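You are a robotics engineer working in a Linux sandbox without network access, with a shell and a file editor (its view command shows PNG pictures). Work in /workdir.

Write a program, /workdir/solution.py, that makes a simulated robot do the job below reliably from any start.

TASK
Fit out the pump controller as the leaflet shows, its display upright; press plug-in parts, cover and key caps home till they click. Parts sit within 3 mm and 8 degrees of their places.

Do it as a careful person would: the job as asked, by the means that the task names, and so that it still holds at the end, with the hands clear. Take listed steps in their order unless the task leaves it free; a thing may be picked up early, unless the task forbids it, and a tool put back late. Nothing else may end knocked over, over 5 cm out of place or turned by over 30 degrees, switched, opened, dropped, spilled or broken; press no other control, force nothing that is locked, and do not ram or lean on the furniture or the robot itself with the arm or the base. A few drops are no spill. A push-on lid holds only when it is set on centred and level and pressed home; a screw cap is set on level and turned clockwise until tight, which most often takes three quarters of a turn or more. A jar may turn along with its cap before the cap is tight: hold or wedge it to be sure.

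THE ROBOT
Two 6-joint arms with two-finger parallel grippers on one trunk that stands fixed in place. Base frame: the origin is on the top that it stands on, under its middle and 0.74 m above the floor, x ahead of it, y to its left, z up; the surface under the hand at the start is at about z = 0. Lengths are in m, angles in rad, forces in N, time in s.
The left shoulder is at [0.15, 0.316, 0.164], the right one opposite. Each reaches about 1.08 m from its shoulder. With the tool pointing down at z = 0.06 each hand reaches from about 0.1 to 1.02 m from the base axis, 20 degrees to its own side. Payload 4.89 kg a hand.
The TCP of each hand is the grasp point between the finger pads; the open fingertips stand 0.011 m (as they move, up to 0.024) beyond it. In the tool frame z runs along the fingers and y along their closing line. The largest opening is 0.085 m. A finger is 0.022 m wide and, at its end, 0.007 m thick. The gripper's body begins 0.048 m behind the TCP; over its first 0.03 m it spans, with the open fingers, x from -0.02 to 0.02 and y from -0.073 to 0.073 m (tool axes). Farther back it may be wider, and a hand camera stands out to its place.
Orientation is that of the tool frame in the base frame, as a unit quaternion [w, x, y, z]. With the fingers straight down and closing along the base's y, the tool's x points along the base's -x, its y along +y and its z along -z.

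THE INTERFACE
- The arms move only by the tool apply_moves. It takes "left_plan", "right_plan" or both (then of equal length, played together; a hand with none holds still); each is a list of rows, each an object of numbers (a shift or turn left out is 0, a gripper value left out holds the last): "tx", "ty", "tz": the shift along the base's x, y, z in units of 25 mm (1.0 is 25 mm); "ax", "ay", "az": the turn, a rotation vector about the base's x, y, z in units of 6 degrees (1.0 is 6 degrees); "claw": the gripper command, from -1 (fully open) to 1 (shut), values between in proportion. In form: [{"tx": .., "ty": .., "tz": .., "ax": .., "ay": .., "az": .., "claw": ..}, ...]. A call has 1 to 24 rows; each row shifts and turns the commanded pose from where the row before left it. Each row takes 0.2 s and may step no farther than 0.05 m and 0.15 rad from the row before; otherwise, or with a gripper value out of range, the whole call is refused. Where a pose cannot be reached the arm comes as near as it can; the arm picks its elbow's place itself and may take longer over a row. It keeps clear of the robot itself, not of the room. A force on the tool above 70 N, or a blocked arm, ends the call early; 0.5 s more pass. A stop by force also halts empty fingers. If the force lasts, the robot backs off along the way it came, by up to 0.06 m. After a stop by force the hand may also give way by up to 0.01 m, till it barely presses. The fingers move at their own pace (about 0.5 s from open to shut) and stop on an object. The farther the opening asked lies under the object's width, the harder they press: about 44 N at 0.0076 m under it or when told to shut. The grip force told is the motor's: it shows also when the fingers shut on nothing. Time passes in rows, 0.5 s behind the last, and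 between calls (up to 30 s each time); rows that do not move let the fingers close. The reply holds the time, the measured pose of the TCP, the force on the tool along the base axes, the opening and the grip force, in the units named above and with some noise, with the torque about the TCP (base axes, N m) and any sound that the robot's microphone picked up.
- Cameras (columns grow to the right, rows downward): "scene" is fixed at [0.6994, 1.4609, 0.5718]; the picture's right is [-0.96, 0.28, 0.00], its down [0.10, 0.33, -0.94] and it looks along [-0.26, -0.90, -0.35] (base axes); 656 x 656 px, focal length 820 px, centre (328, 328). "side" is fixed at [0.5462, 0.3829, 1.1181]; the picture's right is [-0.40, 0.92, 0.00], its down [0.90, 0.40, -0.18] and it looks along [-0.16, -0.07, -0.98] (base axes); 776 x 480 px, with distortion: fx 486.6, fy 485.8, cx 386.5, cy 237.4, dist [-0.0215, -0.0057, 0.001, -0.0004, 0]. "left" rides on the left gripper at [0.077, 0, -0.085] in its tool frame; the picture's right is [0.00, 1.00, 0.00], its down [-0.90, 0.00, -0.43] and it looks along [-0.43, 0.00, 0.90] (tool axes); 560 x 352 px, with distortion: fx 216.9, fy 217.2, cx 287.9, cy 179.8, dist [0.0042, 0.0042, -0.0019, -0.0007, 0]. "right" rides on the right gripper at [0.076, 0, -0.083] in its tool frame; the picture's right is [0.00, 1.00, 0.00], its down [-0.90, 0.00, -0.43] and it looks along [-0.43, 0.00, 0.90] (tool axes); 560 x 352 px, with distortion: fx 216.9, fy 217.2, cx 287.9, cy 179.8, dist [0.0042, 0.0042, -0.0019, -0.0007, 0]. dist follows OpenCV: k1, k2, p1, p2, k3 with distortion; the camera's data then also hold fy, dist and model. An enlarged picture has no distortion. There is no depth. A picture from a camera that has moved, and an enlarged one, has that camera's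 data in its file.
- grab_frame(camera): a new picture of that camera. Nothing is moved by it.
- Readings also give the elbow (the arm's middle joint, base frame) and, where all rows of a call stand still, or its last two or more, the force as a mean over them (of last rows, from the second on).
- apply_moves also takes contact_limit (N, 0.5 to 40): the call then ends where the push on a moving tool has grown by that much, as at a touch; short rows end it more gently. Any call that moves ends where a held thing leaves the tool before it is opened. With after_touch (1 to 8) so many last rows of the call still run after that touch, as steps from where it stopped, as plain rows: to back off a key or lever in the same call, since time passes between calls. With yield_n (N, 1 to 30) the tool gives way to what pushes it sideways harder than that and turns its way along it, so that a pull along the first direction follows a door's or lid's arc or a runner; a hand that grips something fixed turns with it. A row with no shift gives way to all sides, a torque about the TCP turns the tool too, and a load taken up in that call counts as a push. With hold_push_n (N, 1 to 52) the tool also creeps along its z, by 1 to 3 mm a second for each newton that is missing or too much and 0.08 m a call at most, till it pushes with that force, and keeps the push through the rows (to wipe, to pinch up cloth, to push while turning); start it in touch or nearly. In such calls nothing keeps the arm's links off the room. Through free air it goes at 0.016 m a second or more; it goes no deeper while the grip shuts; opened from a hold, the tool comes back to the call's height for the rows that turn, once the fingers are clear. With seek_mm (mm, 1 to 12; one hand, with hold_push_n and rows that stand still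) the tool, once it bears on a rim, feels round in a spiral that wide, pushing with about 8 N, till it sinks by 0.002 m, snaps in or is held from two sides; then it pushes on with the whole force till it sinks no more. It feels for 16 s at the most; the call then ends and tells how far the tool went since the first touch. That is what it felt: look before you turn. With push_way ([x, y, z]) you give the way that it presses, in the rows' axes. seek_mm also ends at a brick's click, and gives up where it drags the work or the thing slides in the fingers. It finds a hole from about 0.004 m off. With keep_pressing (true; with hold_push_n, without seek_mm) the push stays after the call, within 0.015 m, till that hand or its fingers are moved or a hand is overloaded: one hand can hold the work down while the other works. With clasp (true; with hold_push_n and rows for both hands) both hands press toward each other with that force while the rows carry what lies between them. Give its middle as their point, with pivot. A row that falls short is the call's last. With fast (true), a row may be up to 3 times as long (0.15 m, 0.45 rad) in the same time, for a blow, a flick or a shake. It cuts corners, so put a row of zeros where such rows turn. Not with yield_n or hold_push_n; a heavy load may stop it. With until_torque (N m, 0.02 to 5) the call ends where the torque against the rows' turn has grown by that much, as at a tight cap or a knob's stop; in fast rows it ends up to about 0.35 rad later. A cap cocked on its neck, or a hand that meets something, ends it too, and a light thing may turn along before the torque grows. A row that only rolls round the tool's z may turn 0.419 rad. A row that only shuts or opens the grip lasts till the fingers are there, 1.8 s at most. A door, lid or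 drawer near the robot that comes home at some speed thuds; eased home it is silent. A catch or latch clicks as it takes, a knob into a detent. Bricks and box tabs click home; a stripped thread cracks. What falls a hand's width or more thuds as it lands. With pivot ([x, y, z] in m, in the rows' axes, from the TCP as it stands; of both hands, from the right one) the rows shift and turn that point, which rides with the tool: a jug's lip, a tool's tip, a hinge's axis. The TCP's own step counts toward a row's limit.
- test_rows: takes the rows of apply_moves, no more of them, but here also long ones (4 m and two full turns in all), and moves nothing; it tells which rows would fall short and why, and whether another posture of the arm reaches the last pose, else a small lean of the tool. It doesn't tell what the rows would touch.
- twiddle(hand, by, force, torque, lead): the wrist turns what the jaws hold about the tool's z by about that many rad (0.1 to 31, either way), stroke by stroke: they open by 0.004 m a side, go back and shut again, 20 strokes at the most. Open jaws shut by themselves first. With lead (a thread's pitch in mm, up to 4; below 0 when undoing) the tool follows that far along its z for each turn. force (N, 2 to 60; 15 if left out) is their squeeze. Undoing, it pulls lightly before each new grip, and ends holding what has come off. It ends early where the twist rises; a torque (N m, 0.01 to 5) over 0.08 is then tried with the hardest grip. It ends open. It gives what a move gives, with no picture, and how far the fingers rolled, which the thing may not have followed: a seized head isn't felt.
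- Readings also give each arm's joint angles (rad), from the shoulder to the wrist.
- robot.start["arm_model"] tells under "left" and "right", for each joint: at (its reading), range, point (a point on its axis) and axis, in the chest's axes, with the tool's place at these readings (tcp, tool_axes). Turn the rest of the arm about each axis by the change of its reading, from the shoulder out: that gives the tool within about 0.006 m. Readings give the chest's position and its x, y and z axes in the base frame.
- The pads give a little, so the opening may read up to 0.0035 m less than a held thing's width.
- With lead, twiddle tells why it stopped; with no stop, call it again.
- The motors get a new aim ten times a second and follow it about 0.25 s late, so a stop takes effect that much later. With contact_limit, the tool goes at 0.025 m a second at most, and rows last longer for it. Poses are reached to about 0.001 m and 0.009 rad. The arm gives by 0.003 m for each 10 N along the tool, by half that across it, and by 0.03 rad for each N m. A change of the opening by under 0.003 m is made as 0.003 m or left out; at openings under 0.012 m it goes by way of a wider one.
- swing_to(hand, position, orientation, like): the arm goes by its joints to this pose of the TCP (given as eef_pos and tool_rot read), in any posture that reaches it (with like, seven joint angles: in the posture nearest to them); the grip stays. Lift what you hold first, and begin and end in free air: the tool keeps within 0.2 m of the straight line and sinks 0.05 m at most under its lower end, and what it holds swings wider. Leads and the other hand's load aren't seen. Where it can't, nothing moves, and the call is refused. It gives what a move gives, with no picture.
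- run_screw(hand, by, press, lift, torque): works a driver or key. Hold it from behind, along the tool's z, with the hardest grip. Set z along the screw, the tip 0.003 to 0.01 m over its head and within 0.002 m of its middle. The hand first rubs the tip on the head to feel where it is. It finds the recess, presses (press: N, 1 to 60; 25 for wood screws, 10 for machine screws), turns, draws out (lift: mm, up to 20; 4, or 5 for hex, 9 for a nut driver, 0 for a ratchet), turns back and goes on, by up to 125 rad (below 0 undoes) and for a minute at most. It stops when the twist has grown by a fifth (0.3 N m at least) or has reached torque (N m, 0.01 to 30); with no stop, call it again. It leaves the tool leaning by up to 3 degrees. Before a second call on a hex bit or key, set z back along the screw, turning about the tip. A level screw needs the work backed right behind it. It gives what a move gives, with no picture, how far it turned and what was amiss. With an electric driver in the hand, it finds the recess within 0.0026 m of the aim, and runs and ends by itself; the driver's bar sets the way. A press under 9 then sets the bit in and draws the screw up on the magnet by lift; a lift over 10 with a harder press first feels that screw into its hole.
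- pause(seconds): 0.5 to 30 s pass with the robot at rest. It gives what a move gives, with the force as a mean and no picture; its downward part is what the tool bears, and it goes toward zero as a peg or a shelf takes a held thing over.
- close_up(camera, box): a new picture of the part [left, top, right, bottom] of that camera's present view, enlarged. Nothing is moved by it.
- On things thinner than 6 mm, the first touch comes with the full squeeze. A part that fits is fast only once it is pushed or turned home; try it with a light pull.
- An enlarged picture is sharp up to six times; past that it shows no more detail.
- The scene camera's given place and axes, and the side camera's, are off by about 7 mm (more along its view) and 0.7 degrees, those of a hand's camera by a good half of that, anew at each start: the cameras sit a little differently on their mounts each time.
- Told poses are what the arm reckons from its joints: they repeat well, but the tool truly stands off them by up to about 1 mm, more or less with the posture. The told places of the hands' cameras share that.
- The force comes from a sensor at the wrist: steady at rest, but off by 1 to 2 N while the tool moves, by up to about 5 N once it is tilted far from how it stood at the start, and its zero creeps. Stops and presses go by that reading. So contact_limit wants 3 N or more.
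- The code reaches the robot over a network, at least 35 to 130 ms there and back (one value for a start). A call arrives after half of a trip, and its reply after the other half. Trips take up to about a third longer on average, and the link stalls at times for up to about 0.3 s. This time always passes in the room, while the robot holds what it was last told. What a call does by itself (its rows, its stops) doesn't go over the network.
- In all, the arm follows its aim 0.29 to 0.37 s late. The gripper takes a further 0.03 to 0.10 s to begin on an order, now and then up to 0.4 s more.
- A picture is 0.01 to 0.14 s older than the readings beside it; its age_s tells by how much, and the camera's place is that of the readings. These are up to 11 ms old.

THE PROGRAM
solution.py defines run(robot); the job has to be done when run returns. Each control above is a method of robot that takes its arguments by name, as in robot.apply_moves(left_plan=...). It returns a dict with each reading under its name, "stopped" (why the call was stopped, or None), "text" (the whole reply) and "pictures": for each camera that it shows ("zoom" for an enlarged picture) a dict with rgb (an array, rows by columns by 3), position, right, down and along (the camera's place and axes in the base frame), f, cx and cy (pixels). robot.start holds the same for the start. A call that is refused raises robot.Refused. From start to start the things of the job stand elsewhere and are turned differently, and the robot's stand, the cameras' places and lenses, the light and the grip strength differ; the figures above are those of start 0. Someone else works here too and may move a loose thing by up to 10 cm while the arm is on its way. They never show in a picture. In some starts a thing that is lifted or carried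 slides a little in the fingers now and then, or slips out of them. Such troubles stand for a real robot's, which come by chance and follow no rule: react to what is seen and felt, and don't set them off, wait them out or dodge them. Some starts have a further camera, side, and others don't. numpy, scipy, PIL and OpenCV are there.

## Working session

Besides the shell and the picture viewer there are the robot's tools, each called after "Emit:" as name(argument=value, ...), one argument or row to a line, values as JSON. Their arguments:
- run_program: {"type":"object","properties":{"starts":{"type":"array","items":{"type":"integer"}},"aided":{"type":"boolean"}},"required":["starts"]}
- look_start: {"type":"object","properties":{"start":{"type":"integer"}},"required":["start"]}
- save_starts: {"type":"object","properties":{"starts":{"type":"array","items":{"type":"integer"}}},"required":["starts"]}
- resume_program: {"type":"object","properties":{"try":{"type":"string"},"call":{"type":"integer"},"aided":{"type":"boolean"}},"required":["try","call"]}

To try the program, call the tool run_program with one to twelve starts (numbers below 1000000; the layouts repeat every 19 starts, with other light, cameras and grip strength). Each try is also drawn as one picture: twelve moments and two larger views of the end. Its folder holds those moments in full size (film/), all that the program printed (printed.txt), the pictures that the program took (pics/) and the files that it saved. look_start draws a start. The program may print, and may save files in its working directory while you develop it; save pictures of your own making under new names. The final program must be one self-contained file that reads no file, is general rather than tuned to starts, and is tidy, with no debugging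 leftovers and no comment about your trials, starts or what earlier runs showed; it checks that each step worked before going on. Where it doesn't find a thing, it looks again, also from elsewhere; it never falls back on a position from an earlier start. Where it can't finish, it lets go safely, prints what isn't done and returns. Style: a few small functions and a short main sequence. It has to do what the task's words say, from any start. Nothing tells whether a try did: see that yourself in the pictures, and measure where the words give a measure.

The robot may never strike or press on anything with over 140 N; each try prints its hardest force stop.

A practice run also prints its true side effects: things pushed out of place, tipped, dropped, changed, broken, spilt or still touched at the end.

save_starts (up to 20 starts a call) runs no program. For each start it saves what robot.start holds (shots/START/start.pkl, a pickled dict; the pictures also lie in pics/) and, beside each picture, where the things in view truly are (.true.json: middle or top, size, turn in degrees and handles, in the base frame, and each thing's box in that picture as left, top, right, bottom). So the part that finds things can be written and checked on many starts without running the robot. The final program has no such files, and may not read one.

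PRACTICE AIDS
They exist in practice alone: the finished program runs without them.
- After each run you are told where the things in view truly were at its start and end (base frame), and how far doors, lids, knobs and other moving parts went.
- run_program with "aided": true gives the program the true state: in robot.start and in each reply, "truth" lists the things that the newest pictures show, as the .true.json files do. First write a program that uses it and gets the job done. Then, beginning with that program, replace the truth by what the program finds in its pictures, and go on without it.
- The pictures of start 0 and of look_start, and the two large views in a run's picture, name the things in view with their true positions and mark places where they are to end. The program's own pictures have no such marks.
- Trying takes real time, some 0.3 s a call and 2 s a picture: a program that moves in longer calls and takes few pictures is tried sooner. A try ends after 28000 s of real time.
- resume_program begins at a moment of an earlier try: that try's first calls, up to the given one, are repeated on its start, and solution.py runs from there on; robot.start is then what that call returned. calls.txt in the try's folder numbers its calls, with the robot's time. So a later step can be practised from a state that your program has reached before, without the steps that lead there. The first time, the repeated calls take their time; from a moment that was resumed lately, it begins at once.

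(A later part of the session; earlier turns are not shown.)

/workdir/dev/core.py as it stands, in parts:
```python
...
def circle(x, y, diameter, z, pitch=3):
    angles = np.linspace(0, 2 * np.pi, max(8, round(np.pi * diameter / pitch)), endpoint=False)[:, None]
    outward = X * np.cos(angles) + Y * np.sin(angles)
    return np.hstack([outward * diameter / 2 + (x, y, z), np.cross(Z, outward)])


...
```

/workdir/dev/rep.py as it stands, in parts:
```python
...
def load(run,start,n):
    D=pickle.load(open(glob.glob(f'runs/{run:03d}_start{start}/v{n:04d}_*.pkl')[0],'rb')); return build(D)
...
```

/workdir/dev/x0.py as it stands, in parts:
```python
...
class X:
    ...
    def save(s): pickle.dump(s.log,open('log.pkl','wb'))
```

```bash
cd /workdir; ls runs/040_start407 runs/040_start407/film; for s in 400 401 402 403 404 405 406 407 408 409 410 411; do echo "== $s"; cat runs/040_start$s/printed.txt; done; ls runs/040_start407/pics | wc -l; ls runs/040_start407/pics | tail -5
```

```text
runs/040_start407:
calls.txt
film
film.png
pics
printed.txt
solution.py

runs/040_start407/film:
00_0s.png
01_54s.png
02_106s.png
03_174s.png
04_284s.png
05_445s.png
06_616s.png
07_803s.png
08_989s.png
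09_1221s.png
10_1515s.png
11_1812s.png
== 400
== 401
== 402
Trouble with the blue relay: stopped in row 19 (left hand): the held thing left the tool; the commanded pose is now the measured one.
Trouble with the display: stopped in row 13 (left hand): the held thing left the tool; the commanded pose is now the measured one.
== 403
== 404
Trouble with the flow module: stopped in row 4 (left hand): the held thing left the tool; the commanded pose is now the measured one.
Trouble with the red fuse: stopped in row 5 (left hand): the held thing left the tool; the commanded pose is now the measured one.
Trouble with the red fuse: stopped in row 2 (left hand): the held thing left the tool; the commanded pose is now the measured one.
Trouble with the yellow key cap: stopped in row 17 (left hand): the held thing left the tool; the commanded pose is now the measured one.
== 405
Trouble with the cover: it does not lie as expected.
== 406
Trouble with the grey plug: stopped in row 10 (left hand): the held thing left the tool; the commanded pose is now the measured one.
Trouble with the yellow fuse: the arm fell short.
Trouble with the yellow fuse: stopped in row 3 (left hand): the held thing left the tool; the commanded pose is now the measured one.
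== 407
Trouble with the cover: stopped in row 6 (left hand): the held thing left the tool; the commanded pose is now the measured one.
== 408
== 409
== 410
Trouble with the blue relay: it did not come down on the mat.
== 411
Trouble with the red fuse: it does not lie as expected.
Trouble with the red fuse: stopped in row 1 (left hand): the held thing left the tool; the commanded pose is now the measured one.
Trouble with the red fuse: stopped in row 4 (left hand): the held thing left the tool; the commanded pose is now the measured one.
524
983_zoom.png
993_zoom.json
993_zoom.png
996_zoom.json
996_zoom.png
```

View /workdir/runs/040_start407/film.png

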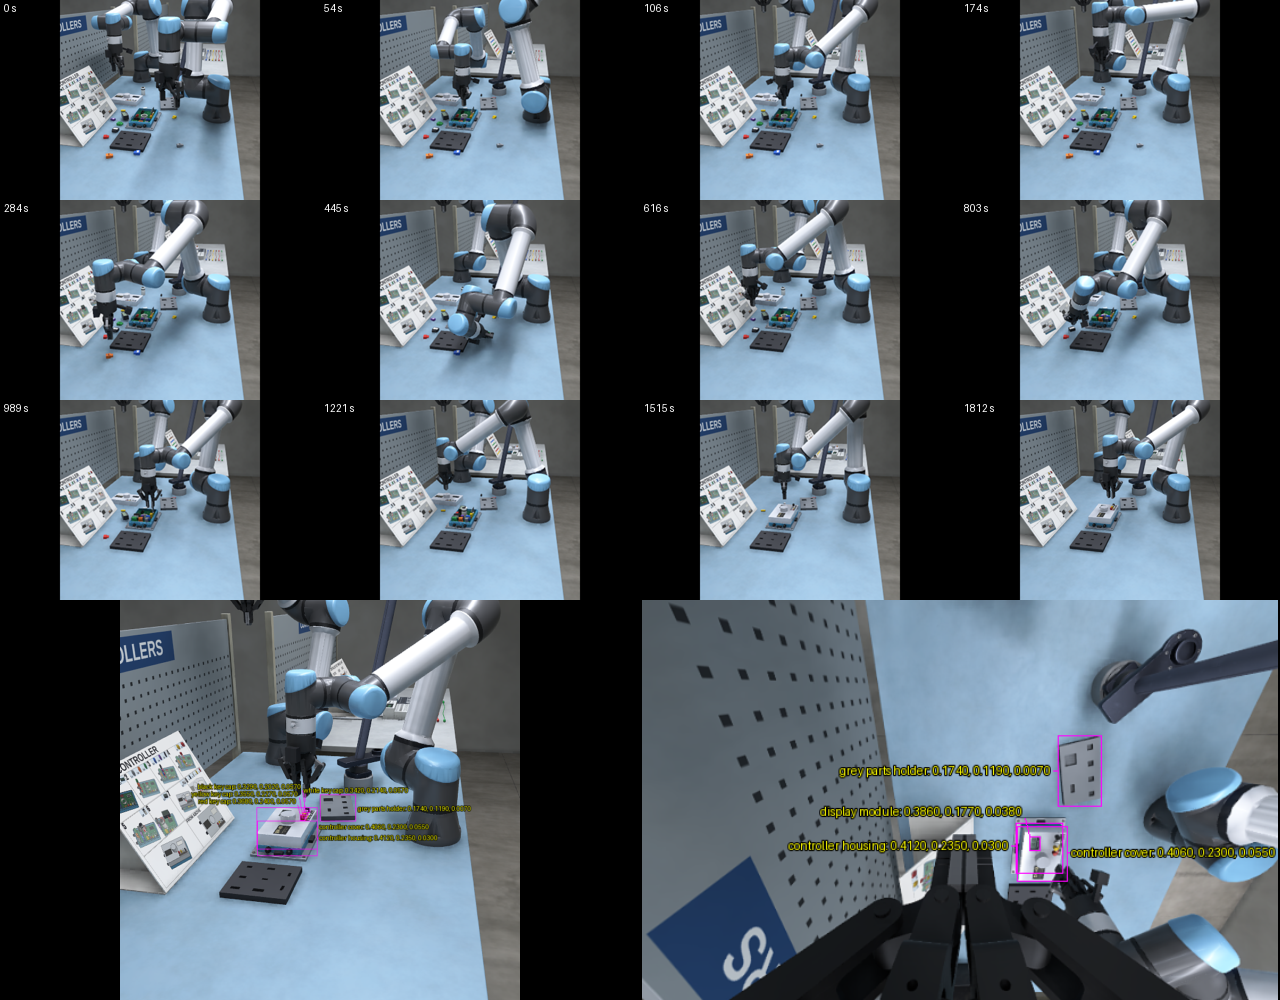

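```bash
cd /workdir; grep -n -i "click" runs/040_start407/calls.txt | cut -c1-200 | head -30; head -5 runs/040_start407/calls.txt | cut -c1-250; python3 - <<'E'
import json,glob,os,numpy as np
fs=sorted(glob.glob('runs/040_start407/pics/*.json'),key=lambda f:int(os.path.basename(f).split('_')[0]))
fs=[f for f in fs if 'true' not in f]
P=np.array([0.38,0.259,0.042])
for f in fs:
    d=json.load(open(f))
    n=int(os.path.basename(f).split('_')[0])
    try:
        v=P-np.array(d['position']); z=v@np.array(d['along'])
        u=d['cx']+d['f']*(v@np.array(d['right']))/z; w=d['cy']+d['f']*(v@np.array(d['down']))/z
    except Exception as e:
        print(f,e,list(d)); break
    from PIL import Image
    W,H=Image.open(f[:-5]+'.png').size
    if n>600 and z>0 and 0<u<W and 0<w<H: print(os.path.basename(f),round(u),round(w),W,H,round(d['f']/z/1000,2))
E
```

```text
1 1.6 s apply_moves
2 3.2 s apply_moves
3 3.3 s test_rows
4 5.5 s apply_moves
5 6.9 s apply_moves
647_zoom.json 267 84 560 350 2.65
654_zoom.json 271 86 560 350 2.57
733_zoom.json 288 141 560 350 4.28
734_zoom.json 364 195 560 350 2.28
742_zoom.json 367 193 560 350 2.24
743_zoom.json 300 193 560 350 4.93
824_zoom.json 386 197 560 350 2.28
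831_zoom.json 383 194 560 350 2.25
853_zoom.json 340 61 560 350 2.48
854_zoom.json 338 114 560 350 2.46
860_zoom.json 346 84 560 350 2.93
863_zoom.json 338 114 560 350 2.43
864_zoom.json 348 80 560 350 2.87
886_zoom.json 427 254 560 350 2.26
887_zoom.json 378 204 560 350 2.23
894_zoom.json 376 201 560 350 2.22
895_zoom.json 452 307 560 350 2.64
925_zoom.json 270 301 560 350 0.61
940_zoom.json 319 138 560 350 1.11
941_zoom.json 354 127 560 350 2.37
948_zoom.json 331 159 560 350 1.57
958_zoom.json 352 129 560 350 2.39
959_zoom.json 322 143 560 350 1.25
1037_zoom.json 517 185 560 350 3.28
1039_zoom.json 332 102 560 350 2.09
1046_zoom.json 331 102 560 350 2.11
1098_zoom.json 304 247 560 350 3.09
1099_zoom.json 364 160 560 350 1.96
1106_zoom.json 363 161 560 350 1.95
1107_zoom.json 311 350 560 350 3.79
1183_zoom.json 307 203 560 350 3.22
1184_zoom.json 364 161 560 350 1.95
1191_zoom.json 363 161 560 350 1.95
1192_zoom.json 313 290 560 350 3.86
1272_zoom.json 326 144 560 350 3.35
1273_zoom.json 362 146 560 350 1.99
1280_zoom.json 361 147 560 350 2.0
1281_zoom.json 335 224 560 350 4.1
```

```bash
cd /workdir; python3 - <<'E'
import json,numpy as np,cv2
from PIL import Image
ims=[]
for n in (743,824,887,894):
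    f=f'runs/040_start407/pics/{n}_zoom'
    d=json.load(open(f+'.json')); im=np.array(Image.open(f+'.png').convert('RGB'))
    for P,c in (((0.38,0.259,0.042),(255,0,255)),((0.434,0.203,0.042),(0,255,255))):
        v=np.array(P)-d['position']; z=v@np.array(d['along'])
        u=d['cx']+d['f']*(v@np.array(d['right']))/z; w=d['cy']+d['f']*(v@np.array(d['down']))/z
        cv2.circle(im,(int(u),int(w)),30,c,1)
    cv2.putText(im,str(n),(5,20),0,0.7,(255,255,0),2)
    ims.append(im)
Image.fromarray(np.vstack([np.hstack(ims[:2]),np.hstack(ims[2:])])).save('/tmp/fuse407.png')
ims=[]
for s in range(400,412):
    im=Image.open(f'runs/040_start{s}/film.png').convert('RGB').crop((120,600,520,1000)).resize((320,320))
    a=np.array(im); cv2.putText(a,str(s),(5,22),0,0.7,(255,255,0),2); ims.append(a)
Image.fromarray(np.vstack([np.hstack(ims[i:i+4]) for i in (0,4,8)])).save('/tmp/ends040.png')
E
```

```text
(no output)
```

View /tmp/fuse407.png

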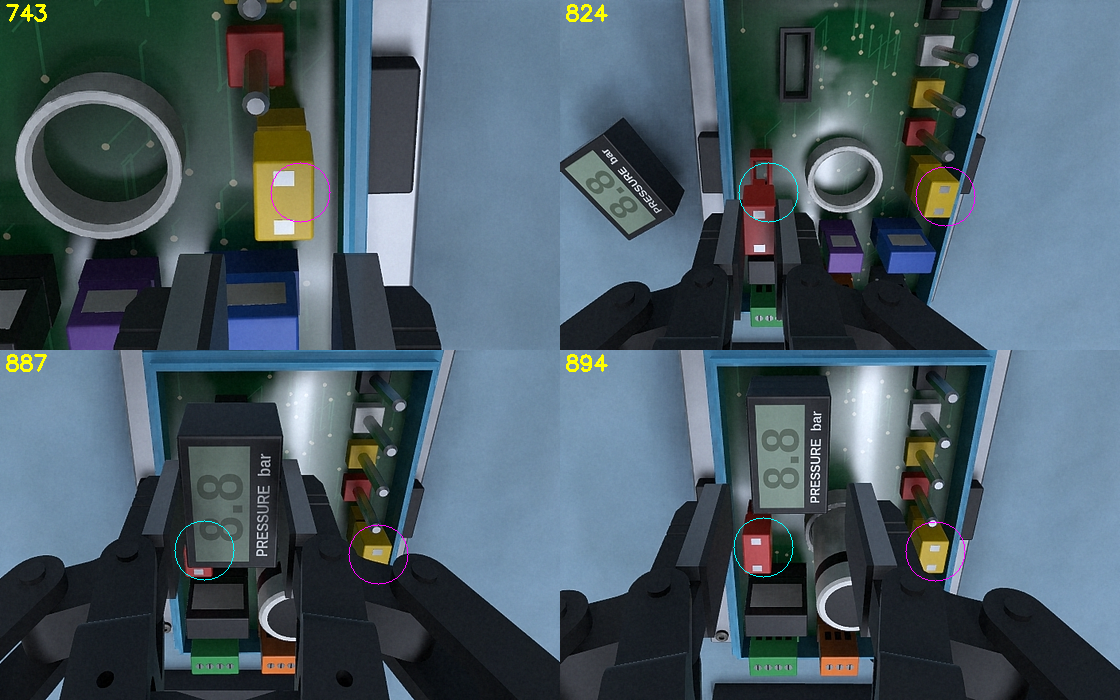

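View /tmp/ends040.png

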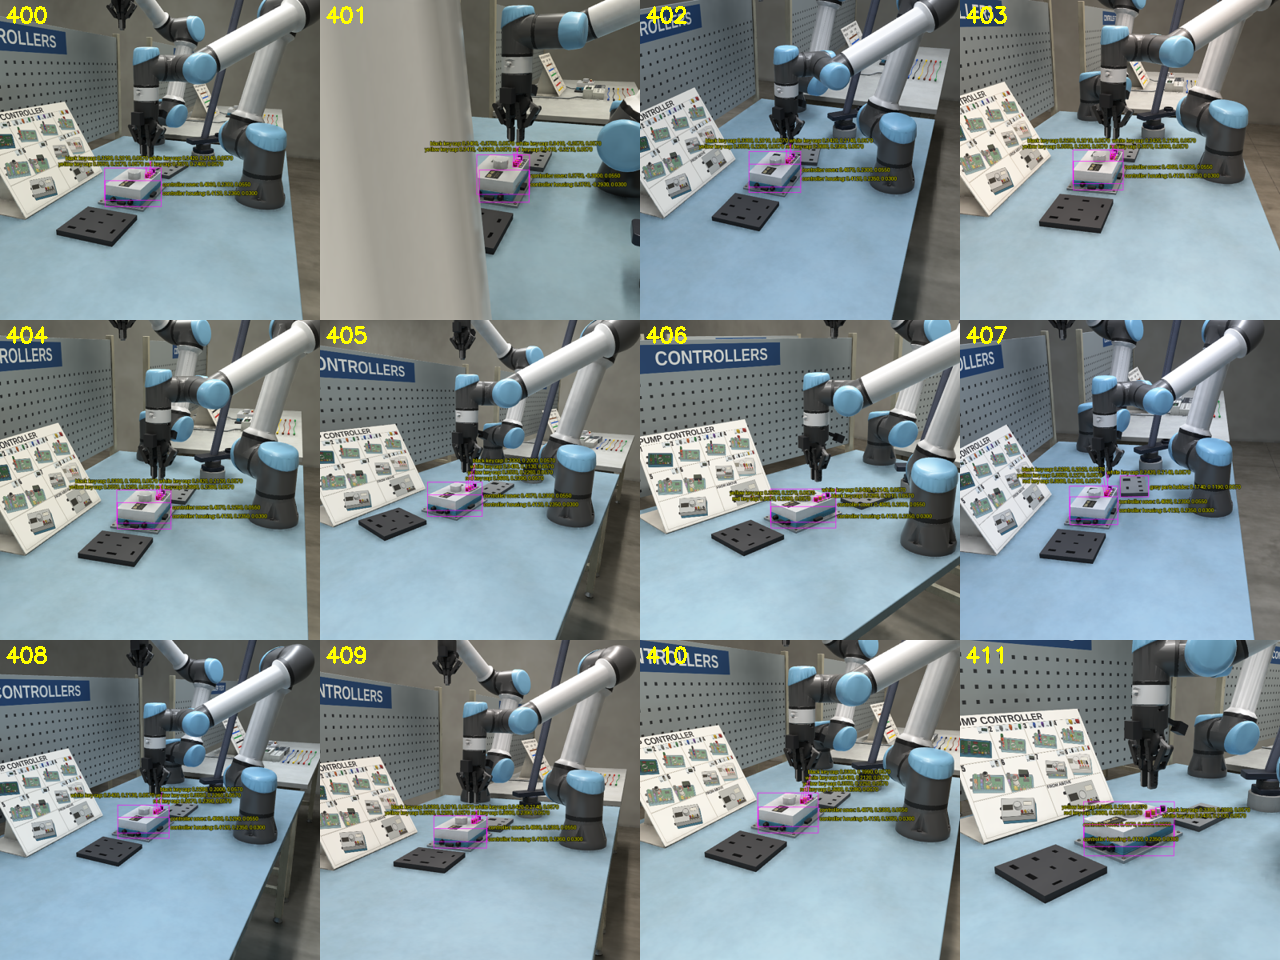

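```bash
cd /workdir; for s in 400 411; do cmp solution.py runs/040_start$s/solution.py && echo identical; done; grep -c "left the tool" runs/040_start*/printed.txt; cat runs/040_start*/printed.txt | grep -vc "left the tool"; grep -n "^import\|^from" solution.py; sed -n '/^def run(/,$p' solution.py
```

```text
identical
identical
runs/040_start400/printed.txt:0
runs/040_start401/printed.txt:0
runs/040_start402/printed.txt:2
runs/040_start403/printed.txt:0
runs/040_start404/printed.txt:4
runs/040_start405/printed.txt:0
runs/040_start406/printed.txt:2
runs/040_start407/printed.txt:1
runs/040_start408/printed.txt:0
runs/040_start409/printed.txt:0
runs/040_start410/printed.txt:0
runs/040_start411/printed.txt:2
4
7:from collections import namedtuple
8:from contextlib import suppress
9:from functools import cache, partial
10:from itertools import chain, islice, pairwise, product
11:from operator import itemgetter
13:import cv2
14:import numpy as np
15:from numpy.linalg import inv, norm
16:from scipy.linalg import block_diag
17:from scipy.optimize import least_squares
18:from scipy.spatial.distance import cdist
19:from scipy.spatial.transform import Rotation
def run(robot):
    bench = Bench(robot)
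    try:
        survey(bench)
        for part in bench.parts:
            persist(bench, part)
    except (Mishap, robot.Refused) as trouble:
        print(f"Stopped: {trouble}. Not done: {', '.join(part.name for part in bench.parts if not part.is_fitted)}.")
    withdraw(bench)
```

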